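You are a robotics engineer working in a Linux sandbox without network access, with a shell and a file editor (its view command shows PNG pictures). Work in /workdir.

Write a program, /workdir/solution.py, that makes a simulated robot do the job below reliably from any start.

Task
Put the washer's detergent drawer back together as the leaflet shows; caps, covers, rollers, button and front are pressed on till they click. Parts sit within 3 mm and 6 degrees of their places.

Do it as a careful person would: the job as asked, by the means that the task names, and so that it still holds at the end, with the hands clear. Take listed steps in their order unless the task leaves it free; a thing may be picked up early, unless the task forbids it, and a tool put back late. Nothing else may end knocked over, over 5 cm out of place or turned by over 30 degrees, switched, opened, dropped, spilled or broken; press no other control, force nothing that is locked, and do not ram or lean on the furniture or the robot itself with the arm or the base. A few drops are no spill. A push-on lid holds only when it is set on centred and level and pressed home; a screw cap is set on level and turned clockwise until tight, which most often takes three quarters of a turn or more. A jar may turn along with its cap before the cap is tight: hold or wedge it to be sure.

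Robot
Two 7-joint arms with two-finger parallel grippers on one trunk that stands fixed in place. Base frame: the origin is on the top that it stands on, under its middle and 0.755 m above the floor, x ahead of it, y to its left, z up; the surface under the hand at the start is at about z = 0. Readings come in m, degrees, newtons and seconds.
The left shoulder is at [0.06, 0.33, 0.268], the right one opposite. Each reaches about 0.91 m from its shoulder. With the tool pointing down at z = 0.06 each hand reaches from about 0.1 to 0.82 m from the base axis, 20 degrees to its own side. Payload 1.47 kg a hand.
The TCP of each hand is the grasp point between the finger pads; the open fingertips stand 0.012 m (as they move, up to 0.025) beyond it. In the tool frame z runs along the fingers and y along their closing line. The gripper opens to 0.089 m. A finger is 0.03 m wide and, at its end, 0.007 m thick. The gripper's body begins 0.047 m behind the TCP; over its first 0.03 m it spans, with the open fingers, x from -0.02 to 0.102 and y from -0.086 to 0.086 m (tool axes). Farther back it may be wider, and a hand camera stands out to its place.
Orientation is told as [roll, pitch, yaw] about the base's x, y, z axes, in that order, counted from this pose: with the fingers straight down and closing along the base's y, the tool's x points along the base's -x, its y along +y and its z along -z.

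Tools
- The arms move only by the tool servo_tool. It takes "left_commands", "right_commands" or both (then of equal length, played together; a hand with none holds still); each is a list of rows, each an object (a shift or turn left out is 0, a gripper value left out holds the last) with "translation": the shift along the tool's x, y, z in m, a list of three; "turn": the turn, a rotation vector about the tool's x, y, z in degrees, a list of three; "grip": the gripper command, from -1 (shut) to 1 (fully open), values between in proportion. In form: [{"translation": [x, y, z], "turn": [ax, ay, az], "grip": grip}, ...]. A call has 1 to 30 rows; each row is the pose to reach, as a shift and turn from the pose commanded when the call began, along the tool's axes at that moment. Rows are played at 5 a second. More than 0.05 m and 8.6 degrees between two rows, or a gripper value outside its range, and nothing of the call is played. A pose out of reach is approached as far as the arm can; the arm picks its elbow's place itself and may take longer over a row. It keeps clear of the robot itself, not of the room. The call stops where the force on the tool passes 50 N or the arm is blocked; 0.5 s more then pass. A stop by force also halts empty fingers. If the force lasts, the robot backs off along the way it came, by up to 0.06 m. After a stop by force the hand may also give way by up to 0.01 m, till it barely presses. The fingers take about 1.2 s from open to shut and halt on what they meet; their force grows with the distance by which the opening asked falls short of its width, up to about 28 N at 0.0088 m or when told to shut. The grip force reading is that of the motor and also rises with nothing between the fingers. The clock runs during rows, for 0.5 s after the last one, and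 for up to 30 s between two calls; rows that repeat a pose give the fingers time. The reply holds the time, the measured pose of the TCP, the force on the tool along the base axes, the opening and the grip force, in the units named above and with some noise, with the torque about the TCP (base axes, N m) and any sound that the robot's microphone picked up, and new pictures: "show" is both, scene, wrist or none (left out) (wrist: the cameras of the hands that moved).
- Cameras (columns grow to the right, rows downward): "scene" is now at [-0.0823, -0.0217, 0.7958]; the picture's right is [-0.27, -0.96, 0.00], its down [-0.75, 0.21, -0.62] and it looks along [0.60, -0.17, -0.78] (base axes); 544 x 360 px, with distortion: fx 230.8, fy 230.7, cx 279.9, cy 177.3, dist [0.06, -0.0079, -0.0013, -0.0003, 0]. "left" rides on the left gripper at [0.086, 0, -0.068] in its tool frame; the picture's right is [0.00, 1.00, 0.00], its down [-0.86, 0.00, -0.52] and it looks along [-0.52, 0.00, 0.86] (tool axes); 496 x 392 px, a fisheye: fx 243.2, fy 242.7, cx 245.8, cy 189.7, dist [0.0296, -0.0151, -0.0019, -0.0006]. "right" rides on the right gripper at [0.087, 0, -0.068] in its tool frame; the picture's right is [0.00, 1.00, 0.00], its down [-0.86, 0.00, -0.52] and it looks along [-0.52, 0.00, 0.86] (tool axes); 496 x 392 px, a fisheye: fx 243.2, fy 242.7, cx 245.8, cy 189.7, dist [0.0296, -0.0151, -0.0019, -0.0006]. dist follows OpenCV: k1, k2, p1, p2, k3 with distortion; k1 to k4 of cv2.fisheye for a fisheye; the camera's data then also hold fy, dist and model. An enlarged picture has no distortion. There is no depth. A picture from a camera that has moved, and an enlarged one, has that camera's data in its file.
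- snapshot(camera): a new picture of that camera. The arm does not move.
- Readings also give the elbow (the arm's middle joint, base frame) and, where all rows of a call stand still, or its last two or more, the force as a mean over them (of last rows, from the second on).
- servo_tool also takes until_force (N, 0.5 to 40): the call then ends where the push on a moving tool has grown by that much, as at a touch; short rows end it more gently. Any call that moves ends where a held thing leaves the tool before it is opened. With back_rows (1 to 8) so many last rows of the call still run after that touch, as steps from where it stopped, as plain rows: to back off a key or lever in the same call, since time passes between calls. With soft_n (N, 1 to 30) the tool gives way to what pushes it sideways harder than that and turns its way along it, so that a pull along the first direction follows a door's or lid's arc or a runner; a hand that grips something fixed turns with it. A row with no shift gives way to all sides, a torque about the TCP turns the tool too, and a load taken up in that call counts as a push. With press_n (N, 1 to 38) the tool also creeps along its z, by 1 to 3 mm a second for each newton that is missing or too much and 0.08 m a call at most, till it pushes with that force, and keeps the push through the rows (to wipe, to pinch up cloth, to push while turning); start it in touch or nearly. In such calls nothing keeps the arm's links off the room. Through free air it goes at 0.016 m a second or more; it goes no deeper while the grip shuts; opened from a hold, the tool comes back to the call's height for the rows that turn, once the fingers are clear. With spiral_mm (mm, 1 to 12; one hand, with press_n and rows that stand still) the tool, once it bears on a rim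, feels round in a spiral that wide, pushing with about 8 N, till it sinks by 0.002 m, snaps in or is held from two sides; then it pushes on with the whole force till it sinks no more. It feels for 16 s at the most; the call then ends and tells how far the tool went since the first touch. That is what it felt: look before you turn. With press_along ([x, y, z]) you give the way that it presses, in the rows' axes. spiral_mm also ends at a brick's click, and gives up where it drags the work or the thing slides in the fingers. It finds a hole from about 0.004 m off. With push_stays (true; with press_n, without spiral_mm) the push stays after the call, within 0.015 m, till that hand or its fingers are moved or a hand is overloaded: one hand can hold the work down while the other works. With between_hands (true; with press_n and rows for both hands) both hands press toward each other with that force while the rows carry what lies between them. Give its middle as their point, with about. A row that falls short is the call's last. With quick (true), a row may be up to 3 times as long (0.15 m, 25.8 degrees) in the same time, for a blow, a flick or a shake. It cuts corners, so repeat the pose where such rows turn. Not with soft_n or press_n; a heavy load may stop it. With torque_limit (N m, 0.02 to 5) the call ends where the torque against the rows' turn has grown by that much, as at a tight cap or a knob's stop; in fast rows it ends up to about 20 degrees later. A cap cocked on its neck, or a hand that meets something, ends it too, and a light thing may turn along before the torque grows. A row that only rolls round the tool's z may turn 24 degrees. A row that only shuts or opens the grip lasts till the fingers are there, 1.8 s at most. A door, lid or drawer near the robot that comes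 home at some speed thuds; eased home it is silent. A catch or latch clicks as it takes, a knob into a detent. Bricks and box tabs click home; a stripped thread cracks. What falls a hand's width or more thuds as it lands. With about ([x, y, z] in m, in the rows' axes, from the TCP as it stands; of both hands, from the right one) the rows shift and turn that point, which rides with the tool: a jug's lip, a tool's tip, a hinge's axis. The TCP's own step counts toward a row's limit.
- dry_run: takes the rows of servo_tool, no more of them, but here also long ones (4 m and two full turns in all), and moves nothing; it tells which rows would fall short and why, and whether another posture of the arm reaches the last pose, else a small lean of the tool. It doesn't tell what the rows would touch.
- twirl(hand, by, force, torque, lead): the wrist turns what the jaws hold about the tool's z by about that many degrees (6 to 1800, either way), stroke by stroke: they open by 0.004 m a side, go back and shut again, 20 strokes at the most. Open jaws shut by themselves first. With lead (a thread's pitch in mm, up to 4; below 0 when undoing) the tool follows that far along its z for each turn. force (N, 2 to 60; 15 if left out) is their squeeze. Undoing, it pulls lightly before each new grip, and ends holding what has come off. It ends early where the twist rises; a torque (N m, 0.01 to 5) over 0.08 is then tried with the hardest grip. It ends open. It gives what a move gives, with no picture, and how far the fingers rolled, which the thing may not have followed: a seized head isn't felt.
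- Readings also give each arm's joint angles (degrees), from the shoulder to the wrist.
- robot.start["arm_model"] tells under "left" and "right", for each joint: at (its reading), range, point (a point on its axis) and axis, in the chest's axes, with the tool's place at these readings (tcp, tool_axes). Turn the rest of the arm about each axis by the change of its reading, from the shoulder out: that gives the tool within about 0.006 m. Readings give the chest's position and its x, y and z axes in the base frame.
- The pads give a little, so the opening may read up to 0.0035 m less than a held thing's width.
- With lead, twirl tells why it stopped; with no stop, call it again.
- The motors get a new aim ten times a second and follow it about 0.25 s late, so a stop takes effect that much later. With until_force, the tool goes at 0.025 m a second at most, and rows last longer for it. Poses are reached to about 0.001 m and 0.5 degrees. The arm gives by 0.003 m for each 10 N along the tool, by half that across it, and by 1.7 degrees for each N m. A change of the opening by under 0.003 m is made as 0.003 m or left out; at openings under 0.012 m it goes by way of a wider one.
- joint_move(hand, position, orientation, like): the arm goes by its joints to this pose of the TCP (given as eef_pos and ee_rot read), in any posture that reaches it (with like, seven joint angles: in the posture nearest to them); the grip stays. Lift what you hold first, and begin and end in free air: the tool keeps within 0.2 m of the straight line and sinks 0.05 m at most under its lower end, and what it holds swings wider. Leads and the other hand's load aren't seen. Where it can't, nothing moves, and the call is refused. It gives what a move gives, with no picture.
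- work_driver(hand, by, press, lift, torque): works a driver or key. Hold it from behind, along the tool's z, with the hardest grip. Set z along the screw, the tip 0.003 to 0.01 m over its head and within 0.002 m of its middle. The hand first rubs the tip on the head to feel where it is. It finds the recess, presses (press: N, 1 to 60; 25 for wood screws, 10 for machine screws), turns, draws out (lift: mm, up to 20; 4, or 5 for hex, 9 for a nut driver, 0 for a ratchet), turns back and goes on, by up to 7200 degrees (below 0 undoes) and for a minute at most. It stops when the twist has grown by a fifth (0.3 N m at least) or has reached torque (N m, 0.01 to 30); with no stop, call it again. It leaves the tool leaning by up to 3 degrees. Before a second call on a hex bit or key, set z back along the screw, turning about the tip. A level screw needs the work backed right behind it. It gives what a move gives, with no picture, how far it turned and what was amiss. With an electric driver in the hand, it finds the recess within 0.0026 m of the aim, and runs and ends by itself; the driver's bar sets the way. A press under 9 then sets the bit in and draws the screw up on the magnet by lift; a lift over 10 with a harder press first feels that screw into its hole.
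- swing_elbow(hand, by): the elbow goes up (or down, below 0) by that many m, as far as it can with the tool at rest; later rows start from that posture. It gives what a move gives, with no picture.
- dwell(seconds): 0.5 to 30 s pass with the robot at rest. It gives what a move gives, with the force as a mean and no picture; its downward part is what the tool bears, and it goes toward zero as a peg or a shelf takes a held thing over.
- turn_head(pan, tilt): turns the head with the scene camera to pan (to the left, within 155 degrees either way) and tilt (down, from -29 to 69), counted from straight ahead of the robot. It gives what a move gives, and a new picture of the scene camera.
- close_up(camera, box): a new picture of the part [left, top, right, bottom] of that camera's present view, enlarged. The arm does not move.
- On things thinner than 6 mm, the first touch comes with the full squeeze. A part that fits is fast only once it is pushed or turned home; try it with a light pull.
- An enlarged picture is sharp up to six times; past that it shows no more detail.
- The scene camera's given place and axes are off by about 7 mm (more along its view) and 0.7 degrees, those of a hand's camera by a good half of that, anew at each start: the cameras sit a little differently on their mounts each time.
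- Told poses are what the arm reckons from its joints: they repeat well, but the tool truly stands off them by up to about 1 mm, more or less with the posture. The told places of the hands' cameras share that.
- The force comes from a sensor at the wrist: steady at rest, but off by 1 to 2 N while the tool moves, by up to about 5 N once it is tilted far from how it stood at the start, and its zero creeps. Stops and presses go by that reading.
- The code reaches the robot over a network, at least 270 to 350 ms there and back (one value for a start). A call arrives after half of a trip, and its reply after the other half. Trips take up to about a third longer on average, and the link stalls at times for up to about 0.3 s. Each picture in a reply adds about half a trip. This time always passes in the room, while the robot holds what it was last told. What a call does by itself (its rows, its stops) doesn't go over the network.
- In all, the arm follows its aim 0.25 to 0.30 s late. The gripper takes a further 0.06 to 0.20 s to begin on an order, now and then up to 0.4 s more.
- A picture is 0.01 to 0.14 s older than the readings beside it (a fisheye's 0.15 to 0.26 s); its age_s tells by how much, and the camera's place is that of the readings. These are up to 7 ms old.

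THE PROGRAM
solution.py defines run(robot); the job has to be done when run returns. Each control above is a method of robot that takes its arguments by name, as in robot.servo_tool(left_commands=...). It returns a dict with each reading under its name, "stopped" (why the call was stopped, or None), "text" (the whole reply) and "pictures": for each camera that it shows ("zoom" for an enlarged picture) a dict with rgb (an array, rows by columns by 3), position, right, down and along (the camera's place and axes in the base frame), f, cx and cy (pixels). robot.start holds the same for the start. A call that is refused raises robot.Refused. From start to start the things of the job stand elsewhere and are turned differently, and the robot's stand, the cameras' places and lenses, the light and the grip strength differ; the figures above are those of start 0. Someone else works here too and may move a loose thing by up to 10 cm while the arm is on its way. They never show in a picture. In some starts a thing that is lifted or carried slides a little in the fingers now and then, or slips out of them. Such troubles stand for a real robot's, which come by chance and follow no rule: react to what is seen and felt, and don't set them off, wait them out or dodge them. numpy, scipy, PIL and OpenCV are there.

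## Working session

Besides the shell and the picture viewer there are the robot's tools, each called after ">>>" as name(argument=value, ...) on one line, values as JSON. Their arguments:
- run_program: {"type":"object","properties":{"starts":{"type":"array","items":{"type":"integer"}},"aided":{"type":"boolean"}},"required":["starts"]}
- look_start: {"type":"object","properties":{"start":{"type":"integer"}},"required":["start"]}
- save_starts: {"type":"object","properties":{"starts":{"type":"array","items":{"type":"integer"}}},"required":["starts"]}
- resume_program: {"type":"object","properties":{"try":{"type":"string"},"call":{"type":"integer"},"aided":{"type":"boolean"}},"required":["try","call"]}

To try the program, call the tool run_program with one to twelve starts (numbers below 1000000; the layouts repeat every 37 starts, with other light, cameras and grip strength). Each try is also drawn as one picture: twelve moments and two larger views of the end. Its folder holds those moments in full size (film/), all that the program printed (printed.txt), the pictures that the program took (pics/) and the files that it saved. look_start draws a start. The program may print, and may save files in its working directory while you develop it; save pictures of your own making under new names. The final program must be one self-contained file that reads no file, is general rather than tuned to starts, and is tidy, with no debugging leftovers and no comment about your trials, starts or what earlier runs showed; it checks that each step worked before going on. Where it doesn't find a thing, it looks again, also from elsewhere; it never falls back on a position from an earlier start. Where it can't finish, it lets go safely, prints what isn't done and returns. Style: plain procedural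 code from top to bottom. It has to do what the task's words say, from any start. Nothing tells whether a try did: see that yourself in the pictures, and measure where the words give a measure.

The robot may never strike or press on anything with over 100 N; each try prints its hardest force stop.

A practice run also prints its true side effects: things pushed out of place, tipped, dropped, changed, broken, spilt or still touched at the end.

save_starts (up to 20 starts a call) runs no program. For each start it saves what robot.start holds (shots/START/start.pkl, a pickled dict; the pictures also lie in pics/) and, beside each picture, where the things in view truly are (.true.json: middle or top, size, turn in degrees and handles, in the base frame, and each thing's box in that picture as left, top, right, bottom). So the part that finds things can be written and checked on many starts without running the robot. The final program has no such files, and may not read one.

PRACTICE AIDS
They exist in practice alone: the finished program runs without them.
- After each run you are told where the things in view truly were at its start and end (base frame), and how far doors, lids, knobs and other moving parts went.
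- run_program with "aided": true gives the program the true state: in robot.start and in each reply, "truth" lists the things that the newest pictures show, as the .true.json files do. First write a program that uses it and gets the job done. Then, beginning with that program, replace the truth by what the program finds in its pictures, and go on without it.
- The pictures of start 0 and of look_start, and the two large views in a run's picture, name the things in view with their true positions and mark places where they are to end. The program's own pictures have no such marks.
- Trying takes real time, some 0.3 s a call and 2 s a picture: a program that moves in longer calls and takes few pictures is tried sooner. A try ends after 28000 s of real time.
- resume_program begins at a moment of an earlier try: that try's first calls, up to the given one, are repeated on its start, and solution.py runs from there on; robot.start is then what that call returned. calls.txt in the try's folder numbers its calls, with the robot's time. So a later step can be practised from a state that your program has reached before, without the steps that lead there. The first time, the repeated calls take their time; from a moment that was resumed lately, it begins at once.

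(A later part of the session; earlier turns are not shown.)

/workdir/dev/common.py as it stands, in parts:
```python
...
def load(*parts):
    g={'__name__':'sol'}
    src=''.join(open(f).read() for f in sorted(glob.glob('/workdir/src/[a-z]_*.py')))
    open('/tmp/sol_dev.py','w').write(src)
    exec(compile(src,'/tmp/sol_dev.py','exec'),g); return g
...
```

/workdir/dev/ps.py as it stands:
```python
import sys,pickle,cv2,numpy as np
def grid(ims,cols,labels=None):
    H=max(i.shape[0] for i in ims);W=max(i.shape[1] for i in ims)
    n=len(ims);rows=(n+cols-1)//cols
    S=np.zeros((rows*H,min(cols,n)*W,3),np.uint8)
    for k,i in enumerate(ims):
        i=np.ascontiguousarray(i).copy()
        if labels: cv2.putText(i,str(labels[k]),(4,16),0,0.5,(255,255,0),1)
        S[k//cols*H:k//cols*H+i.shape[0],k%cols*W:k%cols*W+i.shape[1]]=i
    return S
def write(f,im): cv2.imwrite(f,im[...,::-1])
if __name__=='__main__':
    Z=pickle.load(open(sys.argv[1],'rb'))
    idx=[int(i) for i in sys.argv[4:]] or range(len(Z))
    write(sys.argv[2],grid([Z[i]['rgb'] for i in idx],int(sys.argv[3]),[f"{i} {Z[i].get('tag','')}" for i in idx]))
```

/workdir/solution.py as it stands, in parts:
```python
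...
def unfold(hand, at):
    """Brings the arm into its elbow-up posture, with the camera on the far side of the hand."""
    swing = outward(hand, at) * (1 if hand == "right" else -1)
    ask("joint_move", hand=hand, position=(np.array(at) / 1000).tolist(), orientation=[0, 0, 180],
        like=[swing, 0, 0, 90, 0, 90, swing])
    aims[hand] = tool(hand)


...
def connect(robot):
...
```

```bash
cd /workdir; cat /tmp/src_v1/d_job_old.py
```

```text
# ---------------------------------------------------------------------------------- the things


def part(shape, colour, repeat, host, seat, entry, grips, heel=0, short=0, press=None):
    """repeat: the turn after which it looks the same (0: round). seat: its place on its host. entry: the height
    over the seat at which it meets the host. grips: (point between the pads, fingertips' depth past it, yaw, width).
    heel: half its length, if it goes in one end first. short: how far over its seat the fingers have to let go.
    press: the opening and the points with which it is pressed till it clicks."""
    return {"shape": shape, "colour": colour, "repeat": repeat, "host": host, "seat": frame(seat), "entry": entry,
            "grips": grips, "heel": heel, "short": short, "press": press, "pose": None, "done": False}


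def divider(shape, colour, x, y):
    return part(shape, colour, 180, "drawer", (x, y, 3), 39, [((0, 0, 50), 9, 90, 3)])


def cup(colour, y):
    return part(CUP, colour, 360, "drawer", (46, y, 3), 39, [((0, 0, 46.5), 5.5, 0, 42.8)], heel=50)


def cap(colour):
    return part(CAP, colour, 0, colour + " cup", (-28, 0, 2.4), 40, [((0, 0, 52), 10, 0, 18)], short=10, press=(0, [(0, 0, 62)]))


def cover(colour):
    return part(COVER, colour, 180, colour + " cup", (22, 0, 45), 7, [((0, 0, 18), 7, 0, 4)], heel=25, press=(0, [(0, 0, 26)]))


def roller(y):
    return part(ROLLER, "black", 0, "drawer", (-116, y, 23.5), 15.5, [((0, 0, 7), 5.5, 0, 24)], press=(11, [(-4, 0, 14)]))


def kit():
    """The drawer and its parts, in the leaflet's order."""
    return {
        "drawer": part(DRAWER, "white", 360, None, (0, 0, 0), 0, []),
        "red divider": divider(NARROW_DIVIDER, "red", -55, -53),
        "grey divider": divider(WIDE_DIVIDER, "grey", -70, 0),
        "teal divider": divider(WIDE_DIVIDER, "teal", 20, 0),
        "blue cup": cup("blue", 53), "yellow cup": cup("yellow", -53),
        "blue cap": cap("blue"), "yellow cap": cap("yellow"),
        "blue cover": cover("blue"), "yellow cover": cover("yellow"),
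        "button": part(BUTTON, "orange", 0, "drawer", (-65, 53, 33), 14, [((0, 0, 22), 9, 0, 30)], press=(0, [(0, 0, 28)])),
        "left roller": roller(59), "right roller": roller(-59),
        "front": part(FRONT, "white", 360, "drawer", (112, 0, 4), 30, [((0, 0, 58), 12, 90, 22)], press=(0, [(0, 0, 70)]))}


things = {}


def others(*names):
    """Shapes and poses of all known things but the named ones."""
    return [(thing["shape"], thing["pose"]) for name, thing in things.items() if name not in names and thing["pose"] is not None]


def riders(name):
    """The parts that have been fitted to this thing, and to those."""
    return [rider for other, thing in things.items() if thing["host"] == name and thing["done"] for rider in [other] + riders(other)]


def set_pose(name, pose):
    """Notes where the thing is now; what is fitted to it goes along."""
    for rider in riders(name):
        things[rider]["pose"] = pose @ inv(things[name]["pose"]) @ things[rider]["pose"]
    things[name]["pose"] = pose


def centre(name):
    return carry(things[name]["pose"], things[name]["shape"]["middle"])


def seat(name):
    return things[things[name]["host"]]["pose"] @ things[name]["seat"]


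def refit(name, views, slack, basis=None):
    thing = things[name]
    return fit(thing["shape"], thing["colour"], thing["pose"], views, slack, basis, others(name))


def clearance(pose, width, obstacles):
    """The gap between the hand at this tool pose and the nearest of the obstacles, 20 at the most."""
    boxes = np.array(hand_boxes(width) + [box(20, 104, -18, 18, -110, -50)])
    gap = 20.0
    for shape, place in obstacles:
        points = carry(inv(pose) @ place, shape["skin"])
        points = points[(points[:, 2] < 45) & (np.abs(points[:, 1]) < 110) & (np.abs(points[:, 0] - 32) < 92)][:, None]
        if len(points):
            gap = min(gap, np.maximum(boxes[:, 0] - points, points - boxes[:, 1]).max(2).min())
    return gap


# ---------------------------------------------------------------------------------- finding

TRAY = 5


def search(name, views):
    """The best pose of the thing, standing anywhere in the first view, and its support in all views."""
    thing, around = things[name], others(name, *riders(name))
    shape, colour, repeat = thing["shape"], thing["colour"], thing["repeat"]
    step = 5 if shape["radius"] > 80 else 10
    restings = [raised(spin(yaw), 0 if name == "drawer" else TRAY) for yaw in range(0, repeat or 1, step)]
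    slack = [5, 5, 5, 0.5, 0.5, 3] if name == "drawer" else [3, 3, 0, 0, 0, 5 * bool(repeat)]
    poses = candidates(shape, colour, views[0], restings, around)
    if repeat == 360:
        poses += [pose @ spin(180) for pose in poses[:2]]
    found = [(None, 0)]
    for pose in poses:
        pose, seen = fit(shape, colour, pose, views[:1], slack, others=around)
        found.append((pose, np.mean([seen] + [fit(shape, colour, pose, [view], [2, 2, 0, 0, 0, bool(repeat)], others=around)[1] for view in views[1:]])))
    note(name, sorted(round(float(f[1]), 2) for f in found)[::-1][:6])
    return max(found, key=lambda entry: entry[1])


def calibrate(camera, views, drawer_slack, lens_slack):
    """Finds how the camera sits on its mount, and its colour cast, from views of the drawer."""
    lens, pose, around = lenses[camera], things["drawer"]["pose"], others("drawer")
    slack = np.r_[[max(1, 1.3 * lens_slack[0], np.radians(lens_slack[3]) * norm(eye_pose(views[0])[:3, 3] - pose[:3, 3]))] * 3, [lens_slack[3]] * 3]
    matches = [match(DRAWER, refit("drawer", [view], slack)[0], view, around, 2.5) for view in views]
    if drawer_slack:
        pose = frame(pose[:3, 3] * [1, 1, 0], yaw_of(pose) * Z)
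    for scatter in 6, 1, 0.7:
        basis = frame(pose[:3, 3])
        twist = solve(pose, views, matches, drawer_slack * LEVEL, basis, scatter, lens_slack)
        pose = nudged(basis, twist[:6]) @ pose
        lens["correction"] = lens["correction"] @ frame(twist[6:9], twist[9:])
        matches = [match(DRAWER, pose, view, around, 2.5) for view in views]
    set_pose("drawer", pose)
    return support(DRAWER, "white", pose, views, around)


def balance(view):
    """Takes the camera's colour cast from the drawer, which is grey."""
    pixels = project(view, carry(things["drawer"]["pose"], DRAWER["skin"] * [0.7, 0.7, 0] + 30 * Z))
    columns, rows = np.round(pixels[in_picture(view, pixels)]).astype(int).T
    colours = smooth(view)[rows, columns]
    lenses[view["camera"]]["white"] = np.median(colours / colours.mean(1, keepdims=True), 0)
    for colour in COLOURS:
        view.pop(colour, None)


# ---------------------------------------------------------------------------------- handling

CLEAR = 92      # the height over all parts, at which things are carried


def travel(hand, goal, height, **options):
    """Goes up to that height of the TCP, across, and down to the goal."""
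    here = aims[hand]
    height = max(height, min(here[2, 3], goal[2, 3]))
    way = [raised(pose, height - pose[2, 3]) for pose in (here, goal) if pose[2, 3] < height - 1]
    if norm(here[:2, 3] - goal[:2, 3]) < 8 and norm(turn_of(inv(here) @ goal)) < 8:
        way = []
    reply = move(hand, *way, goal, **options)
    trim_aim(hand)
    return reply


def grip_pose(grip, yaw, lean, shift=0):
    """The tool's pose in the part's frame."""
    point, depth, _, width = grip
    return tool_pose(point, yaw, lean) @ frame((shift, 0, depth - fingertip(width)))


def choose_grip(hand, name):
    """The best way to take the part so that it can be fitted: the tool's pose in the part's frame, the opening."""
    thing, choices = things[name], []
    target, around = seat(name), others(name)
    for grip in thing["grips"]:
        width = grip[3]
        for yaw in (grip[2], grip[2] + 180) if thing["repeat"] else range(0, 360, 15):
            for lean in 0, 10, 20:
                for shift in (0, 4, -4) if "roller" in name else (0,):
                    hold = grip_pose(grip, yaw, lean, shift)
                    take = thing["pose"] @ hold
                    if not (reaches(hand, take) and reaches(hand, raised(take, 100))):
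                        continue
                    room = clearance(take, width + 12, around)
                    for turn in range(0, 360, thing["repeat"] or 90):
                        put = target @ spin(turn if thing["repeat"] else turn - yaw) @ hold
                        if reaches(hand, put) and reaches(hand, raised(put, 70)):
                            gap = clearance(raised(put, thing["short"]), width + 6, around)
                            cost = (lean / 5 + abs(shift) / 4 + 3 * max(0, 4 - room) + 3 * max(0, 2.5 - gap) + abs(stance(hand, put)[6] - 180) / 60
                                    + abs(stance(hand, take)[6] - stance(hand, put)[6]) / 90)
                            choices.append((cost, hold, width, inv(target) @ put @ inv(hold), room, gap))
    return min(choices, key=lambda choice: choice[0]) if choices else None


def heard_click(reply):
    return "click" in reply["text"]


def pick(hand, name):
    thing = things[name]
    cost, hold, width, turned, room, gap = choose_grip(hand, name)
    note(name, "grip", round(cost, 1), stance(hand, thing["pose"] @ hold).round(), round(room, 1), round(gap, 1))
    hover = raised(thing["pose"] @ hold, 50)
    aside = min((hover @ frame(side * 60 * Y) for side in (-1, 1)), key=lambda pose: norm(pose[:3, 3] - SHOULDER[hand]))
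    views = []
    for pose in raised(aside, max(0, CLEAR + 25 - aside[2, 3])), hover:
        travel(hand, pose, CLEAR + 25, width=70)
        views.append(look(hand, centre(name), thing["shape"]["radius"] + 25))
    before = thing["pose"]
    thing["pose"], seen = refit(name, views, [3, 3, 0.5, 0.7, 0.7, 3 * bool(thing["repeat"])])
    note(name, "seen", round(seen, 2), delta(before, thing["pose"]), off_truth(name), draw=(views[0], [name]))
    if seen < 0.4:
        return None
    thing["pose"] = frame(carry(thing["pose"], thing["grips"][0][0]), yaw_of(thing["pose"]) * Z) @ frame(-np.array(thing["grips"][0][0]))
    take = thing["pose"] @ hold
    move(hand, raised(take, 28), width=max(width + 12, 14), rest=4)
    reply = move(hand, take, pace=5, until_force=5)
    if reply["stopped"]:
        note(name, "down", delta(take, tool(hand)), reply=reply)
        return None
    reply = set_fingers(hand, 0)
    hold = inv(thing["pose"]) @ tool(hand)
    note(name, "gripped", reply=reply)
    move(hand, raised(aims[hand], 20), pace=10, rest=0)
    return hold, width, turned


def measure_at_seat(hand, name, hold):
    """Measures the host and the held part in the same pictures; returns the tool's pose in the part's frame."""
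    thing = things[name]
    host = thing["host"]
    thing["pose"] = tool(hand) @ inv(hold)
    views = [look(hand, seat(name)[:3, 3] + thing["entry"] * Z, 110), look(hand, centre(name) - 8 * Z, thing["shape"]["radius"] + 22)]
    before = things["drawer"]["pose"]
    pose, seen = refit("drawer", views, [2, 2, 0.4, 0.15, 0.15, 1])
    set_pose("drawer", pose)
    note("drawer", round(seen, 2), delta(before, pose))
    if seen < 0.4:
        return None
    if host != "drawer":
        before = things[host]["pose"]
        pose, seen = refit(host, views, [0.7, 0.5, 0.3, 0.2, 0.2, 0.5])
        set_pose(host, pose)
        note(host, round(seen, 2), delta(things["drawer"]["pose"] @ things[host]["seat"], pose))
    afar = look("scene", (centre(name) + centre("drawer")) / 2, 100)
    before = lenses["scene"]["correction"]
    seen = calibrate("scene", [afar], 0, [0, 0, 0, 0.15, 0.15, 0])
    note("head", round(seen, 2), delta(before, lenses["scene"]["correction"]))
    before, basis = thing["pose"], tool(hand) @ frame(15 * Z)
    thing["pose"], seen = refit(name, [views[1], afar], [2.5, 0.7, 2, 0.4, 2.5, 0.5], basis)
    note(name, "in hand", round(seen, 2), round(support(thing["shape"], thing["colour"], thing["pose"], [afar], others(name)), 2),
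         delta(basis, thing["pose"] @ inv(before) @ basis), draw=(afar, [name, host]))
    note(draw=(views[1], [name, host]))
    return inv(thing["pose"]) @ tool(hand) if seen > 0.4 else None


def enter(hand, name, hold, turned):
    """Feels the part into the mouth of its seat; returns its pose at the seat, or None."""
    thing = things[name]
    heel, entry, depth = thing["heel"], thing["entry"], 4.5
    if heel:
        shifts = [(0, side) for side in (0, 0.6, -0.6, 1.2, -1.2, 1.8, -1.8)]
        tipped = frame((heel - 2.5, 0, 0), (6 if heel > 40 else 10) * Y) @ frame(-heel * X)
    else:
        shifts = [(0, 0)] + [radius * bearing(angle)[:2] for radius in (1.5, 2.7) for angle in range(0, 360, 60)]
        tipped = np.eye(4)
    for shift in shifts:
        target = seat(name) @ frame((*shift, 0))
        put = target @ tipped @ turned @ hold
        move(hand, raised(put, entry + 7), raised(put, entry + 2), pace=5, rest=0)
        reply = move(hand, raised(put, entry - depth), pace=1.5, until_force=3)
        note(name, "enter", np.round(shift, 1), delta(raised(target @ tipped, entry), tool(hand) @ inv(turned @ hold)), reply=reply)
        if tool(hand)[2, 3] - put[2, 3] < entry - depth + 1.8:
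            if heel:
                target = target @ frame(1.2 * X)
                move(hand, raised(target @ frame(2.5 * X) @ tipped @ turned @ hold, entry - depth + 0.7), pace=2, rest=0)
                reply = move(hand, raised(target @ turned @ hold, entry - depth + 0.7), pace=1.5, until_force=5)
                note(name, "level", delta(raised(target, entry), tool(hand) @ inv(turned @ hold)), reply=reply)
            return target @ turned
    return None


def press(hand, name, yaw, clicked):
    """Presses on the part with the fingertips, ever harder, till it clicks home."""
    thing = things[name]
    gape, spots = thing["press"]
    for spot in spots:
        top = tool_pose(carry(seat(name), spot) + fingertip(gape) * Z, yaw)
        away = bearing(outward(hand, top[:3, 3]))
        move(hand, raised(top, 14 + thing["short"]), width=gape, rest=6)
        rest = force(hand)
        reply = move(hand, raised(top, -2), pace=2.5, until_force=3)
        note(name, "touch", delta(top, tool(hand)), reply=reply)
        clicked |= heard_click(reply)
        for push in 10, 20, 30, 39, 39:
            # The arm gives under the push, upward and outward; the command makes up for both.
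            sunk = raised(top, tool(hand)[2, 3] - top[2, 3])
            goal = frame(sunk[:3, 3] - 0.3 * push * (Z + away), 0.04 * push * np.cross(Z, away)) @ frame(-sunk[:3, 3]) @ sunk
            reply = move(hand, goal, pace=2)
            note(name, "press", push, delta(top, tool(hand)), reply=reply)
            clicked |= heard_click(reply)
            if clicked and push > 10:
                break
        move(hand, raised(top, tool(hand)[2, 3] - top[2, 3]), raised(top, 30), pace=8, rest=0)
    return clicked


def place(hand, name, hold, width, turned):
    thing = things[name]
    over = max(thing["entry"], 38 if name == "front" else 0, 50 if "cap" in name else 0, 20) + 12
    reply = travel(hand, raised(seat(name) @ turned @ hold, over), CLEAR + hold[2, 3], pace=30)
    note(name, "carried", reply=reply)
    if abs(opening(hand) - width) > 2.5:
        return False
    hold = measure_at_seat(hand, name, hold)
    if hold is None:
        return False
    if name == "front":
        move(hand, *[raised(seat(name) @ frame(2 * X) @ turned @ hold, height) for height in (44, 36)], pace=4, until_force=4)
    target = enter(hand, name, hold, turned)
    if target is None:
        return False
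    put = target @ hold
    reply = move(hand, raised(put, thing["short"] or -1.5), pace=3, until_force=6)
    note(name, "in", delta(put, tool(hand)), reply=reply)
    clicked = heard_click(reply)
    set_fingers(hand, max(12, width + 6))
    thing["pose"], thing["done"] = seat(name) @ turned, True
    move(hand, raised(aims[hand], 30))
    if thing["press"]:
        press(hand, name, stance(hand, put)[6], clicked)
    move(hand, raised(aims[hand], max(0, CLEAR + 25 - aims[hand][2, 3])) @ frame(35 * Y), width=70, rest=3)
    views = [look(hand, centre(name), thing["shape"]["radius"] + 50)]
    set_pose("drawer", refit("drawer", views, [2, 2, 0.4, 0.15, 0.15, 1])[0])
    views.append(look("scene", centre(name), 100))
    calibrate("scene", views[1:], 0, [0, 0, 0, 0.15, 0.15, 0])
    pose, seen = refit(name, views, [1, 1, 3, 1, 1, 1])
    note(name, "after", round(seen, 2), delta(thing["pose"], pose), off_truth(name), draw=(views[0], [name]))
    return seen > 0.4


def run(robot):
    connect(robot)
    things.clear()
    things.update(kit())
    for hand in SHOULDER:
        if tool(hand)[2, 3] < 340:
            move(hand, raised(tool(hand), 350 - tool(hand)[2, 3]))
    unfold("left", (400, 440, 340))
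    unfold("right", (520, -250, 340))
    hand, spot = "right", np.array([540, -200, 20.0])
    move(hand, viewpoint(spot, 400, 180, 12, -6), pace=45)
    views = [look(hand, spot, 290)]
    things["drawer"]["pose"], seen = search("drawer", views)
    for yaw, slant, lean, distance in (250, 25, 0, 300), (180, 5, -15, 230), (110, 25, 0, 300), (150, 35, 12, 250):
        move(hand, viewpoint(centre("drawer"), distance, yaw, slant, lean), pace=45)
        views.append(look(hand, centre("drawer"), 150))
    seen = calibrate(hand, views[::-1], 20, [5, 5, 5, 0.6, 0.6, 0.6])
    balance(views[2])
    note("calibrated", round(seen, 2), delta(np.eye(4), lenses[hand]["correction"]), lenses[hand]["white"].round(2))
    for y, names in (-480, ["front", "red divider", "grey divider", "teal divider", "left roller", "right roller"]), (90, [
            "blue cup", "yellow cup", "blue cover", "yellow cover", "blue cap", "yellow cap", "button"]):
        spot, views = np.array([520, y, 20.0]), []
        for yaw in (140, 180) if y < 0 else (270, 210):
            move(hand, viewpoint(spot, 330, yaw, 25, 0), pace=45)
            views.insert(0, look(hand, spot, 190))
        if y < 0:
            view = look("scene", centre("drawer"), 150)
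            seen = calibrate("scene", [view], 0, [7, 7, 12, 0.7, 0.7, 0.7])
            balance(view)
            note("head", round(seen, 2), delta(np.eye(4), lenses["scene"]["correction"]), lenses["scene"]["white"].round(2), draw=(view, ["drawer"]))
        for name in names:
            things[name]["pose"], seen = search(name, views)
            note(name, round(seen, 2), off_truth(name))
        note(draw=(views[0], names))
    for name in list(things)[1:]:
        held = pick(hand, name)
        if not (held and place(hand, name, *held)):
            print("failed", name)
            look("scene", centre("drawer"), 300)
            break
    move(hand, raised(aims[hand], 120))
```

```bash
cd /workdir/dev; cat t_tumble.py common.py x_log.py x_drop.py build.sh ds.py; ls -la /tmp/o1 /tmp/o2; ls ../runs ../runs/016_start4
```

```text
from common import *
G=load();globals().update(G)
def scene(r):
    D=pickle.load(open(f'../runs/{r}/drop.pkl','rb'));lenses.update(D['lenses'])
    things.clear(); things.update(drawer=thing(DRAWER,'white',360),**parts_in_order())
    for n,p in D['poses'].items(): things[n]['pose']=p
    for k,t in D['truth'].items():
        if t['name']=='detergent drawer': things['drawer']['pose']=true_poses(G,[t])[0][1]
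    return D
if __name__=='__main__':
  ims=[];lab=[];out={}
  for r in sys.argv[1:]:
    D=scene(r)
    for k,V in D['views'].items():
        if not isinstance(k,tuple): continue
        n=NAMES[k[0]]; n=[d for d in D['dropped'] if n in d][0]; t=D['truth'][k]; c=np.array(k[1])*1000
        t0=time.time(); V=V[1:]+V[:1]; keep=things[n]['pose']; things[n]['pose']=None
        F=search_tumbled(n,V,[c[2]+8],(c+[6,-5,0],30))
        if not F: print(r,n,'none'); continue
        p,s=right_way_round(n,F[0][0],V); things[n]['pose']=p; out[r,k]=p
        print(r[-7:],n,'%.2f/%.2f'%(s,F[0][1]),'err %.1f'%norm(centre(n)-c),'tilt %.0f/%d'%(tilt_of(p),t['tilt']),'%.0fs'%(time.time()-t0),flush=True)
        im=V[0]['rgb'].copy()
        for u in outline(things[n]['shape'],p,V[0],others(n))[1].round().astype(int): cv2.circle(im,tuple(map(int,u)),1,(255,0,255),-1)
        ims.append(cv2.resize(im,(230,230),interpolation=cv2.INTER_AREA));lab.append('%s %.2f'%(n[:9],s))
        if 'roller' in n: things[n]['pose']=keep
  pickle.dump((ims,lab,out),open('/tmp/tumble_%s.pkl'%sys.argv[1],'wb'))
import sys,pickle,glob,time
import numpy as np,cv2
from ps import grid,write
def load(*parts):
    g={'__name__':'sol'}
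    src=''.join(open(f).read() for f in sorted(glob.glob('/workdir/src/[a-z]_*.py')))
    open('/tmp/sol_dev.py','w').write(src)
    exec(compile(src,'/tmp/sol_dev.py','exec'),g); return g
NAMES={'detergent drawer':'drawer','liquid gate':'teal divider','powder baffle':'grey divider','prewash divider':'red divider','bleach cup':'yellow cup','softener cup':'blue cup','yellow siphon cap':'yellow cap','blue siphon cap':'blue cap','yellow cup cover':'yellow cover','blue cup cover':'blue cover','guide roller':'roller','release button':'button','drawer front panel':'front'}
def true_poses(G,truth):
    out=[]
    for t in truth:
        if t['name'] in NAMES:
            n=NAMES[t['name']]
            T=G['frame']((t['centre'][0]*1000,t['centre'][1]*1000,t['foot_top_z'][0]*1000),(0,0,t['yaw']-90))
            if n=='drawer': T=T@G['frame']((3,0,0))
            out.append((n,T,t))
    return out


# ---- development only
import pickle as _pickle, re as _re, traceback as _tb
_LOG=open('log.txt','w'); _N=[0]; _CALLS=[]
_NAMES={'detergent drawer':'drawer','liquid gate':'teal divider','powder baffle':'grey divider','prewash divider':'red divider','bleach cup':'yellow cup','softener cup':'blue cup','yellow siphon cap':'yellow cap','blue siphon cap':'blue cap','yellow cup cover':'yellow cover','blue cup cover':'blue cover','guide roller':'roller','release button':'button','drawer front panel':'front','detergent drawer leaflet':'stand'}
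_TRUTH={}
def delta(a,b):
    d=inv(a)@b; return '['+' '.join('%.1f'%v for v in np.r_[d[:3,3],turn_of(d)])+']'
def off_truth(name):
    c=[t for k,t in _TRUTH.items() if _NAMES.get(t['name'])==name.replace('left ','').replace('right ','')]
    if not c or things[name]['pose'] is None: return '?'
    t=min(c,key=lambda t:norm(np.array(t['centre'])*1000-centre(name)))
    return 'off %s yaw %.1f tilt %s'%((centre(name)-np.array(t['centre'])*1000).round(1).tolist(),(yaw_of(things[name]['pose'])-t['yaw']+180)%180-90,t['tilt'])
def note(*a,reply=None,draw=None,hand='right'):
    s=' '.join(str(round(x,2) if isinstance(x,float) else x) for x in a)
    if reply is not None:
        extra=[l for l in reply['text'].split('\n') if not _re.match(r'(time_s|left[_ ]|right[_ ]|chest |head pan)',l)]
        s+=' F%s w%.1f/%.1f '%(reply.get(hand+'_contact_force'),1000*reply['left_width'],1000*reply['right_width'])+' '.join(e.replace('the force on the tool changed by as much as was asked; the commanded pose now lies on the row\'s line, as far along as the tool got','UF') for e in extra)
    if draw is not None:
        v,names=draw; im=v['rgb'].copy()
        for k,n in enumerate(names):
            if things[n]['pose'] is not None:
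                for u in outline(things[n]['shape'],things[n]['pose'],v,others(n))[1].round().astype(int): im[u[1],u[0]]=((255,0,255),(0,255,255))[k%2]
        _N[0]+=1; cv2.imwrite('d%03d.png'%_N[0],im[...,::-1]); s+=' <d%d>'%_N[0]
    _LOG.write('%d %.0f %s\n'%(len(_CALLS),link['time_s'],s)); _LOG.flush()
_ask=ask
def ask(name,**k):
    try: r=_ask(name,**k)
    except Exception as e:
        _CALLS.append((name,k,e.args)); raise
    _CALLS.append((name,k,r))
    for t in r.get('truth') or []:
        key=t['name']
        if key=='guide roller': key+=str(sum(1 for u in r['truth'][:r['truth'].index(t)] if u['name']==key))
        _TRUTH[key]=t
    if r.get('stopped') and 'as much as was asked' not in str(r['stopped']): _LOG.write('%d STOP %s\n'%(len(_CALLS),r['stopped']))
    for l in r['text'].split('\n'):
        if _re.search('sound|heard|short',l): _LOG.write('%d TEXT %s\n'%(len(_CALLS),l[:200]))
    return r
_run=run
def run(robot):
    try: _run(robot)
    except Exception:
        _LOG.write(_tb.format_exc()); raise
    finally:
        _LOG.flush(); _pickle.dump((dict(robot.start),_CALLS),open('calls.pkl','wb'))

import pickle
def prep(robot):
    connect(robot)
    things.clear()
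    things.update(kit())
    for hand in SHOULDER:
        if tool(hand)[2, 3] < 340:
            move(hand, raised(tool(hand), 350 - tool(hand)[2, 3]))
    unfold("left", (400, 440, 340))
    unfold("right", (520, -250, 340))
    hand, spot = "right", np.array([540, -200, 20.0])
    move(hand, viewpoint(spot, 400, 180, 12, -6), pace=45)
    views = [look(hand, spot, 290)]
    things["drawer"]["pose"], seen = search("drawer", views)
    for yaw, slant, lean, distance in (250, 25, 0, 300), (180, 5, -15, 230), (110, 25, 0, 300), (150, 35, 12, 250):
        move(hand, viewpoint(centre("drawer"), distance, yaw, slant, lean), pace=45)
        views.append(look(hand, centre("drawer"), 150))
    seen = calibrate(hand, views[::-1], 20, [5, 5, 5, 0.6, 0.6, 0.6])
    balance(views[2])
    note("calibrated", round(seen, 2), delta(np.eye(4), lenses[hand]["correction"]), lenses[hand]["white"].round(2))
    for y, names in (-480, ["front", "red divider", "grey divider", "teal divider", "left roller", "right roller"]), (90, [
            "blue cup", "yellow cup", "blue cover", "yellow cover", "blue cap", "yellow cap", "button"]):
        spot, views = np.array([520, y, 20.0]), []
        for yaw in (140, 180) if y < 0 else (270, 210):
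            move(hand, viewpoint(spot, 330, yaw, 25, 0), pace=45)
            views.insert(0, look(hand, spot, 190))
        if y < 0:
            view = look("scene", centre("drawer"), 150)
            seen = calibrate("scene", [view], 0, [7, 7, 12, 0.7, 0.7, 0.7])
            balance(view)
            note("head", round(seen, 2), delta(np.eye(4), lenses["scene"]["correction"]), lenses["scene"]["white"].round(2), draw=(view, ["drawer"]))
        for name in names:
            things[name]["pose"], seen = search(name, views)
            note(name, round(seen, 2), off_truth(name))
        note(draw=(views[0], names))

def run(robot):
    prep(robot); hand='right'; rng=np.random.default_rng(int(abs(robot.start['right_eef_pos'][1])*1e5+things['drawer']['pose'][0,3]*10))
    names=list(things)[1:]; names=[n for n in names if rng.random()<0.62]; V={}; dropped=[]
    for name in names:
        if choose_grip(hand,name) is None: continue
        held=pick(hand,name)
        if not held: move(hand,raised(aims[hand],100)); continue
        hold,width,turned=held
        here=raised(aims[hand],CLEAR+hold[2,3]-aims[hand][2,3]-rng.uniform(0,15))
        host=things['drawer']['pose']@(things[things[name]['host']]['seat']@things[name]['seat'] if things[name]['host']!='drawer' else things[name]['seat'])
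        d=(host[:3,3]-things[name]['pose'][:3,3])*[1,1,0]; u=rng.uniform(0.1,0.9)
        a=frame(d*u)@here@frame(turn=[rng.uniform(-20,20),rng.uniform(-25,25),0]); 
        move(hand,here,a); move(hand,frame(unit(d)*25)@a,width=min(88,width+25),pace=8)
        things[name]['pose']=None; dropped.append(name)
    def shot(p,r,tag):
        v=look(hand,np.array(p,float),r); V.setdefault(tag,[]).append(v); return v
    move(hand,raised(aims[hand],80),width=88)
    T={}
    for y in(-450,-200,80):
        spot=np.array([530,y,20.])
        for yaw in ((140,200) if y<0 else (270,210)):
            move(hand,viewpoint(spot,330,yaw,25,0),pace=45); shot(spot,210,y)
            for i,t in enumerate(link['truth']): T[t['name'],tuple(t['centre'])]=t
    shot_=look('scene',np.array([530,-200,0.]),500)
    for i,t in enumerate(link['truth']): T[t['name'],tuple(t['centre'])]=t
    for k,t in T.items():
        n=_NAMES.get(t['name'])
        if n and any(n in d for d in dropped):
            c=np.array(t['centre'])*1000; print(n,t['centre'],t['tilt'],t['yaw'],t['foot_top_z'])
            if c[2]<-20 or c[0]<380: continue
            o=outward(hand,c)
            for yaw in(80,180,280):
                p=viewpoint(c,210,o+yaw,30,0)
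                if reaches(hand,p):
                    travel(hand,p,150,pace=45); shot(c,things[[d for d in dropped if n in d][0]]['shape']['radius']+35,k)
    pickle.dump(dict(views=V,lenses=lenses,truth=T,dropped=dropped,poses={n:t['pose'] for n,t in things.items()}),open('drop.pkl','wb'))
def seat(name):
    h=things[name]['host']
    return (things[h]['pose'] if h=='drawer' else seat(h))@things[name]['seat']
#!/bin/sh
cd /workdir; cat src/[a-z]_*.py dev/x_log.py $1 > solution.py; python3 -m py_compile solution.py
import sys,cv2
from ps import *
ims=[];lab=[]
for a in sys.argv[2:]:
    d,*idx=a.split(':')
    for i in idx: ims.append(cv2.imread(f'../runs/{d}/d{int(i):03d}.png')[...,::-1]);lab.append(f'{d[-4:]} d{i}')
write('a.png',grid(ims,int(sys.argv[1]),lab))
-rw-r--r-- 1 agent agent 0 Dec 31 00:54 /tmp/o1
-rw-r--r-- 1 agent agent 0 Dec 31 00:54 /tmp/o2
../runs:
003_start22
004_start5
005_start5
006_start2
006_start3
006_start5
007_start3
008_start5
009_start5
010_start5
011_start0
011_start1
011_start10
011_start11
011_start12
011_start25
011_start29
011_start4
011_start6
011_start7
011_start8
011_start9
012_start10
012_start4
012_start6
013_start10
013_start4
013_start6
014_start10
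015_start1
015_start10
015_start4
015_start6
015_start8
015_start9
016_start10
016_start4
016_start6
016_start8

../runs/016_start4:
calls.txt
d001.png
d002.png
d003.png
d004.png
d005.png
d006.png
d007.png
d008.png
d009.png
d010.png
d011.png
d012.png
d013.png
drop.pkl
film
film.png
log.txt
pics
printed.txt
solution.py
```

```bash
cd /workdir/dev; sed -i "s/^G=load();globals().update(G)/MAIN=__name__=='__main__';G=load();globals().update(G)/; s/^if __name__=='__main__':/if MAIN:/" t_tumble.py
export OMP_NUM_THREADS=1 OPENBLAS_NUM_THREADS=1; (timeout 550 python3 t_tumble.py 016_start4 015_start9 > /tmp/o1 2>&1 & timeout 550 python3 t_tumble.py 016_start8 016_start10 016_start6 > /tmp/o2 2>&1; wait); cat /tmp/o1 /tmp/o2
```

```text
_start4 teal divider 0.83/0.83 err 1.6 tilt 60/60 11s
_start4 red divider 0.75/0.75 err 1.6 tilt 90/90 10s
_start4 blue cup 0.89/0.89 err 1.6 tilt 174/6 13s
_start4 yellow cap 0.87/0.87 err 1.4 tilt 104/104 9s
_start4 left roller 0.71/0.70 err 2.0 tilt 179/180 9s
_start4 blue cover 0.79/0.79 err 1.8 tilt 25/25 12s
_start4 left roller 0.66/0.66 err 1.2 tilt 0/180 9s
_start4 button 0.25/0.24 err 25.8 tilt 122/78 8s
_start9 grey divider 0.81/0.81 err 1.5 tilt 90/90 12s
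015_start9 red divider none
_start9 yellow cap 0.96/0.96 err 0.3 tilt 27/27 9s
_start9 yellow cover 0.87/0.87 err 1.1 tilt 18/17 13s
_start9 right roller 0.75/0.73 err 0.6 tilt 90/90 8s
_start9 blue cap 0.94/0.94 err 1.0 tilt 0/0 9s
_start9 right roller 0.78/0.77 err 1.1 tilt 0/0 8s
_start9 front 0.92/0.93 err 0.6 tilt 85/94 10s
_start8 grey divider 0.63/0.63 err 1.3 tilt 91/90 11s
016_start8 red divider none
_start8 yellow cup 0.59/0.58 err 0.7 tilt 90/90 13s
_start8 blue cup 0.74/0.67 err 0.4 tilt 179/0 14s
_start8 yellow cover 0.64/0.64 err 1.6 tilt 83/82 12s
_start8 left roller 0.50/0.50 err 1.8 tilt 0/0 9s
_start8 blue cover 0.55/0.56 err 0.6 tilt 1/0 12s
_start8 left roller 0.63/0.64 err 1.1 tilt 179/0 9s
_start8 button 0.55/0.54 err 1.5 tilt 0/0 9s
start10 red divider 0.83/0.83 err 1.5 tilt 90/90 9s
start10 yellow cup 0.87/0.87 err 1.8 tilt 155/25 15s
start10 blue cup 0.85/0.86 err 1.3 tilt 102/77 15s
start10 yellow cap 0.95/0.95 err 1.0 tilt 90/90 7s
start10 yellow cover 0.79/0.81 err 1.4 tilt 0/0 11s
```

```bash
cd /workdir/dev; cat > t6.py <<'E'
import pickle
from ps import *
ims=[];lab=[]
for f in('016_start4','016_start8'):
    a,b,c=pickle.load(open(f'/tmp/tumble_{f}.pkl','rb'));ims+=a;lab+=b
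write('a.png',grid(ims,7,lab))
E
python3 t6.py; cat ../runs/016_start4/printed.txt | head -20; cat ../runs/015_start9/printed.txt | head; cat ../runs/016_start8/printed.txt | head -14
```

```text
teal divider [0.535, -0.453, 0.042] 60 87.0 [0.003, 0.08]
red divider [0.538, -0.406, 0.002] 90 72.0 [0.0, 0.003]
blue cup [0.505, 0.003, 0.036] 6 72.0 [0.005, 0.067]
yellow cap [0.445, -0.103, 0.016] 104 22.0 [-0.001, 0.032]
roller [0.457, -0.228, 0.011] 180 -125.0 [0.004, 0.018]
blue cover [0.593, -0.001, 0.024] 25 98.0 [0.003, 0.044]
roller [0.464, -0.332, 0.007] 180 -49.0 [0.0, 0.014]
button [0.469, -0.046, 0.023] 78 -68.0 [0.003, 0.043]
front [1.481, 0.035, -0.744] 90 173.0 [-0.755, -0.733]
grey divider [0.464, -0.52, 0.007] 90 -36.0 [0.005, 0.008]
red divider [0.513, -0.356, 0.018] 80 -42.0 [0.01, 0.026]
yellow cap [0.526, -0.157, 0.036] 27 89.0 [0.003, 0.068]
yellow cover [0.575, 0.001, 0.02] 17 55.0 [-0.002, 0.043]
roller [0.482, -0.346, 0.017] 90 101.0 [0.002, 0.031]
blue cap [0.519, -0.036, 0.031] 0 90.0 [0.0, 0.062]
roller [0.591, -0.407, 0.012] 0 85.0 [0.005, 0.019]
front [0.539, -0.349, 0.027] 94 86.0 [0.0, 0.055]
grey divider [0.513, -0.344, 0.005] 90 160.0 [0.003, 0.006]
red divider [0.523, -0.346, 0.002] 90 44.0 [0.0, 0.003]
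yellow cup [0.483, 0.025, 0.026] 90 -97.0 [0.005, 0.048]
blue cup [0.547, -0.067, 0.026] 0 101.0 [0.0, 0.052]
yellow cover [0.543, -0.121, 0.026] 82 -75.0 [0.003, 0.049]
roller [0.549, -0.419, 0.012] 0 93.0 [0.005, 0.019]
blue cover [0.577, 0.06, 0.018] 0 87.0 [0.005, 0.031]
roller [0.612, -0.349, 0.007] 0 67.0 [0.0, 0.014]
button [0.522, 0.046, 0.062] 0 91.0 [0.048, 0.076]
```

View /workdir/dev/a.png

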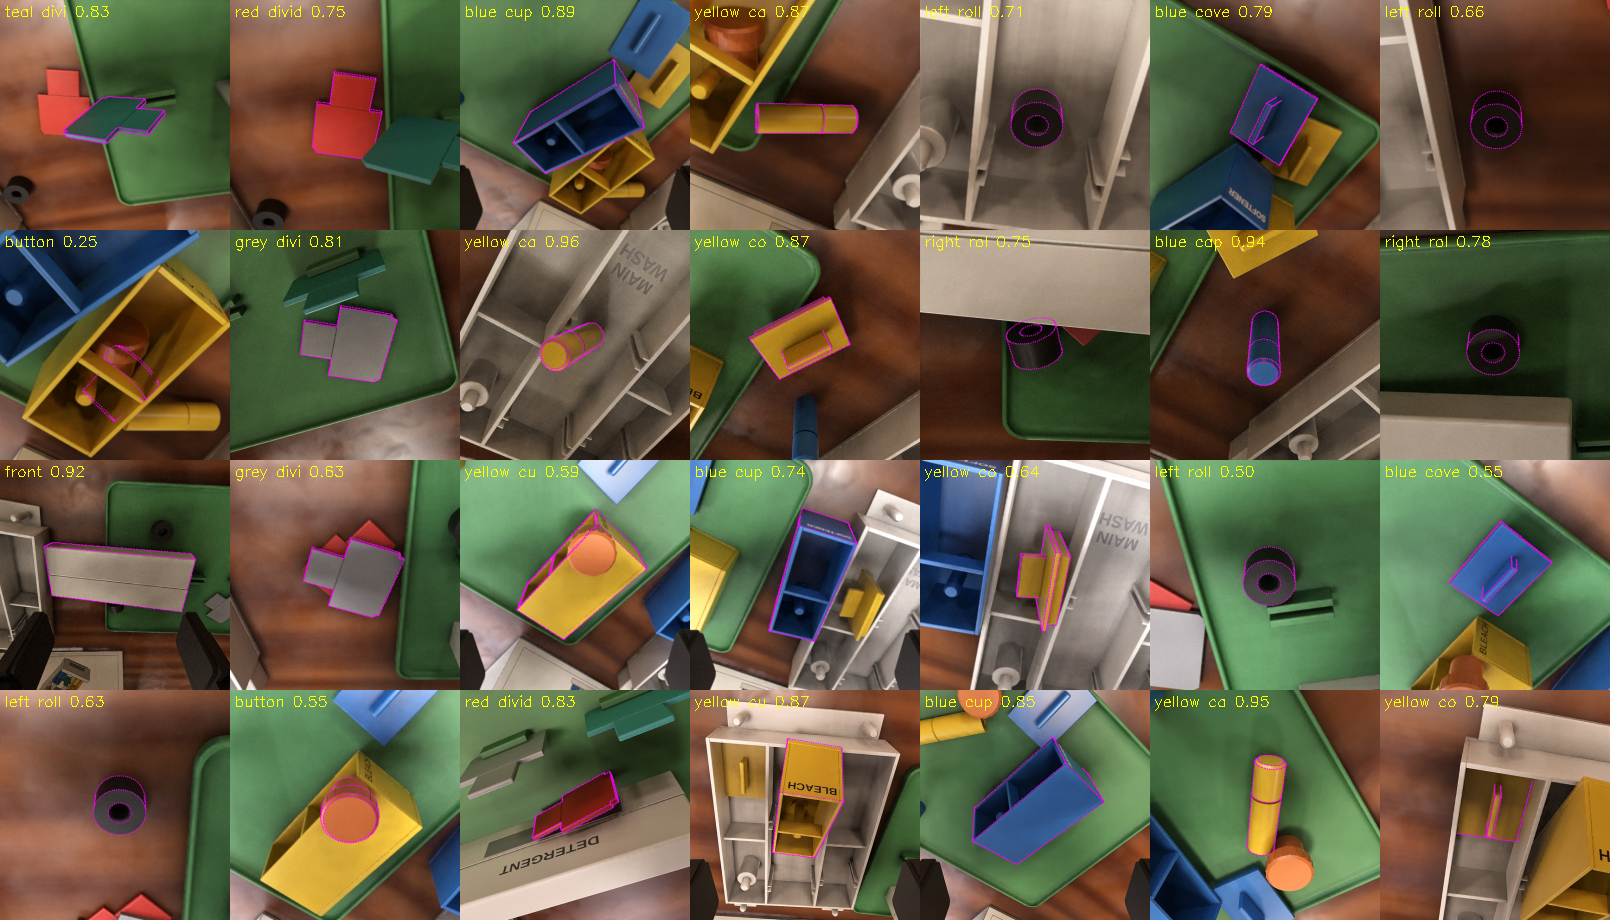

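```bash
cd /workdir; grep -v "^[0-9]* TEXT" runs/013_start4/log.txt | cut -c1-170 | sed -n '18,60p'; grep -h -A12 "blue cap touch" runs/013_start4/log.txt | cut -c1-150; grep -h -A9 "front enter" runs/013_start4/log.txt | cut -c1-150 | tail -14;  grep -l dry_run runs/*/calls.txt | head
```

```text
24 60 blue cup 0.78 off [1.5, -0.1, 0.0] yaw 0.4 tilt 0
24 60 yellow cup [0.81, 0.81, 0.81, 0.71, 0.71, 0.32]
24 60 yellow cup 0.81 off [1.9, 0.5, -0.0] yaw -0.2 tilt 0
24 60 blue cover [0.82, 0.82, 0.55, 0.51, 0.37, 0.27]
24 60 blue cover 0.82 off [1.5, 0.1, 0.0] yaw -0.0 tilt 0
24 60 yellow cover [0.72, 0.71, 0.71, 0.43, 0.41, 0.16]
24 60 yellow cover 0.72 off [1.9, 0.2, 0.0] yaw 0.0 tilt 0
24 60 blue cap [0.8, 0.46, 0.32, 0.25, 0.2, 0.07]
24 60 blue cap 0.8 off [1.4, -0.1, 0.0] yaw 0.0 tilt 0
24 60 yellow cap [0.83, 0.51, 0.21, 0.19, 0.11, 0.08]
24 60 yellow cap 0.83 off [1.1, 0.3, 0.0] yaw 0.0 tilt 0
24 60 button [0.59, 0.28, 0.27, 0.21, 0.12, 0.07]
24 60 button 0.59 off [1.3, 0.2, 0.0] yaw 0.0 tilt 0
24 60  <d3>
24 60 red divider grip 1.5 [ 532. -481.   71.    0.   -0.    0.   86.] 20.0 3.0
28 81 red divider seen 0.93 [0.3 0.2 -0.6 -0.2 -0.0 -0.5] off [2.1, -0.4, -0.6] yaw -0.3 tilt 0 <d4>
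31 88 red divider gripped F[-2.5, 0.3, 1.0] w88.8/2.8 
33 93 red divider carried F[0.1, -0.2, 0.3] w88.8/2.8 
35 93 drawer 0.86 [-0.1 0.0 -0.1 0.1 -0.1 -0.0]
36 93 head 0.87 [0.0 0.0 0.0 -0.0 0.0 -0.0]
36 93 red divider in hand 0.63 0.78 [0.5 -1.0 -1.4 -0.6 0.4 -0.1] <d5>
36 93  <d6>
38 98 red divider enter [0 0] [0.2 -0.2 -4.8 -0.2 0.2 0.0] F[0.2, 0.0, 0.4] w88.8/2.8 
39 102 red divider in [-0.5 -0.9 -2.0 -0.2 0.2 -0.0] F[0.3, -0.2, 0.8] w88.8/2.8 stopped in row 13 (right hand): UF
44 107 red divider after 0.76 [0.6 -0.5 0.7 -1.2 -0.2 -0.4] off [0.9, -1.0, -1.7] yaw 0.2 tilt 0 <d7>
44 107 grey divider grip 1.5 [ 527. -555.   71.    0.   -0.    0.   86.] 20.0 9.0
48 113 grey divider seen 0.86 [-0.6 0.6 -0.1 0.1 0.2 -0.8] off [1.4, -0.6, -0.1] yaw -0.6 tilt 0 <d8>
51 120 grey divider gripped F[-0.3, -0.4, 0.6] w88.8/2.8 
53 126 grey divider carried F[0.4, 0.0, 0.2] w88.8/2.8 
55 126 drawer 0.79 [0.1 -0.3 0.3 -0.1 0.0 -0.0]
56 126 head 0.85 [0.0 0.0 0.0 0.0 0.0 -0.0]
56 126 grey divider in hand 0.64 0.83 [0.8 -1.1 -0.9 -0.5 -0.1 0.1] <d9>
56 126  <d10>
58 132 grey divider enter [0 0] [0.6 0.4 -4.4 -0.1 0.1 0.1] F[0.1, -0.2, 0.4] w88.8/2.8 
59 135 grey divider in [0.1 -0.9 -2.1 -0.1 0.1 -0.1] F[0.3, 0.2, 0.9] w88.8/2.8 stopped in row 13 (right hand): UF
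64 140 grey divider after 0.7 [-0.4 -0.3 0.3 0.3 -0.1 0.1] off [1.0, -0.4, -1.0] yaw 0.2 tilt 0 <d11>
64 140 teal divider grip 1.5 [ 521. -635.   71.    0.   -0.    0.   86.] 20.0 9.0
68 147 teal divider seen 0.86 [-0.9 0.0 0.0 -0.3 0.5 -0.7] off [1.7, -0.4, -0.0] yaw -0.6 tilt 0 <d12>
71 154 teal divider gripped F[-1.0, 0.1, 0.7] w88.8/2.8 
73 160 teal divider carried F[0.3, 0.1, 0.3] w88.8/2.8 
75 160 drawer 0.88 [-0.5 -0.4 0.2 -0.2 -0.1 -0.1]
76 160 head 0.86 [0.0 0.0 0.0 -0.0 0.0 -0.0]
76 160 teal divider in hand 0.66 0.81 [0.3 -0.8 -0.5 0.1 -0.4 -0.7] <d13>
147 283 blue cap touch [0.6 0.3 -7.9 0.2 0.0 0.1] F[-0.1, -0.5, 1.4] w88.8/0.0 stopped in row 9 (right hand): UF
148 284 blue cap press 10 [-0.8 0.4 -7.9 0.0 -0.1 0.1] F[1.1, -0.3, 4.8] w88.8/0.0 
149 286 blue cap press 20 [-1.6 1.0 -7.9 0.1 -0.2 0.1] F[2.0, 0.1, 8.8] w88.8/0.0 
150 288 blue cap press 30 [-2.6 1.4 -7.7 0.2 0.2 0.2] F[4.4, 1.1, 12.4] w88.8/0.0 
151 TEXT heard: snap
151 289 blue cap press 39 [-4.8 1.7 -6.7 0.0 -0.2 0.1] F[4.0, 1.1, 15.6] w88.8/0.0 heard: snap
152 290 blue cap press 39 [-4.9 1.7 -6.6 0.0 -0.1 0.1] F[4.5, 1.1, 16.7] w88.8/0.0 
156 294 blue cap after 0.75 [1.2 -0.2 7.1 -0.3 -0.0 0.5] off [-0.0, -0.7, -6.6] yaw 0.5 tilt 0 <d27>
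156 294 yellow cap grip 0.2 [494. 107.  72.   0.  -0.   0. 180.] 20.0 2.5
160 301 yellow cap seen 0.94 [0.3 -0.7 0.3 0.1 -0.0 -0.0] off [1.4, -0.4, 0.3] yaw -0.0 tilt 0 <d28>
163 308 yellow cap gripped F[0.1, -0.2, 0.9] w88.8/18.0 
165 314 yellow cap carried F[-0.2, -0.1, 0.6] w88.8/18.0 
167 314 drawer 0.87 [0.1 0.1 -0.1 -0.0 0.0 0.0]
343 611 front enter [0 0] [0.3 0.3 -5.0 0.1 -0.2 -0.1] F[0.6, -0.5, -0.6] w88.8/22.0 
344 614 front in [0.0 -0.8 -1.3 0.5 -0.2 0.0] F[-2.2, -0.9, 4.0] w88.8/22.0 
348 621 front touch [0.1 -0.2 -2.0 -0.1 0.3 0.0] F[-0.5, -0.4, 1.2] w88.8/0.0 stopped in row 7 (right hand): UF
349 623 front press 10 [0.1 1.1 -1.9 0.3 0.1 0.1] F[2.5, 0.2, 4.0] w88.8/0.0 
350 625 front press 20 [0.4 2.6 -1.7 -0.0 0.1 0.2] F[4.0, 0.6, 7.3] w88.8/0.0 
351 TEXT heard: snap
351 626 front press 30 [0.2 4.7 -0.9 0.0 0.0 0.2] F[3.2, 0.3, 10.4] w88.8/0.0 heard: snap
352 628 front press 39 [0.2 4.8 -0.9 0.1 0.0 0.2] F[4.2, 0.3, 15.0] w88.8/0.0 
353 629 front press 39 [0.2 4.8 -0.9 0.1 0.0 0.2] F[4.2, 0.3, 15.1] w88.8/0.0 
357 633 front after 0.85 [-0.5 -0.1 0.4 -0.2 0.2 -0.3] off [1.8, -1.1, -0.6] yaw 0.0 tilt 0 <d55>
```

```bash
cd /workdir; grep -h "STOP" runs/*/log.txt | sed 's/^[0-9]* //; s/row [0-9]*/row N/' | cut -c1-260 | sort | uniq -c; cat > dev/x_dry.py <<'E'
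def run(robot):
    connect(robot)
    unfold("right", (520, -250, 340))
    for rows in ([{"translation":[0,0,0.1]},{"translation":[-0.05,0,0.1],"turn":[0,0,40]}], [{"translation":[0,0,0.1]},{"translation":[-0.5,0,0.1]}],[{"turn":[0,0,100]},{"turn":[0,0,179]},{"turn":[0,0,-160]}],[{"turn":[0,-80,0]}]):
        r=robot.dry_run(right_commands=rows)
        print({k:v for k,v in r.items() if not k.startswith(('left','right'))})
E
cat src/[a-c]_*.py dev/x_dry.py > solution.py
```

```text
      2 STOP stopped in row N (right hand): the held thing left the tool; the commanded pose is now the measured one
```

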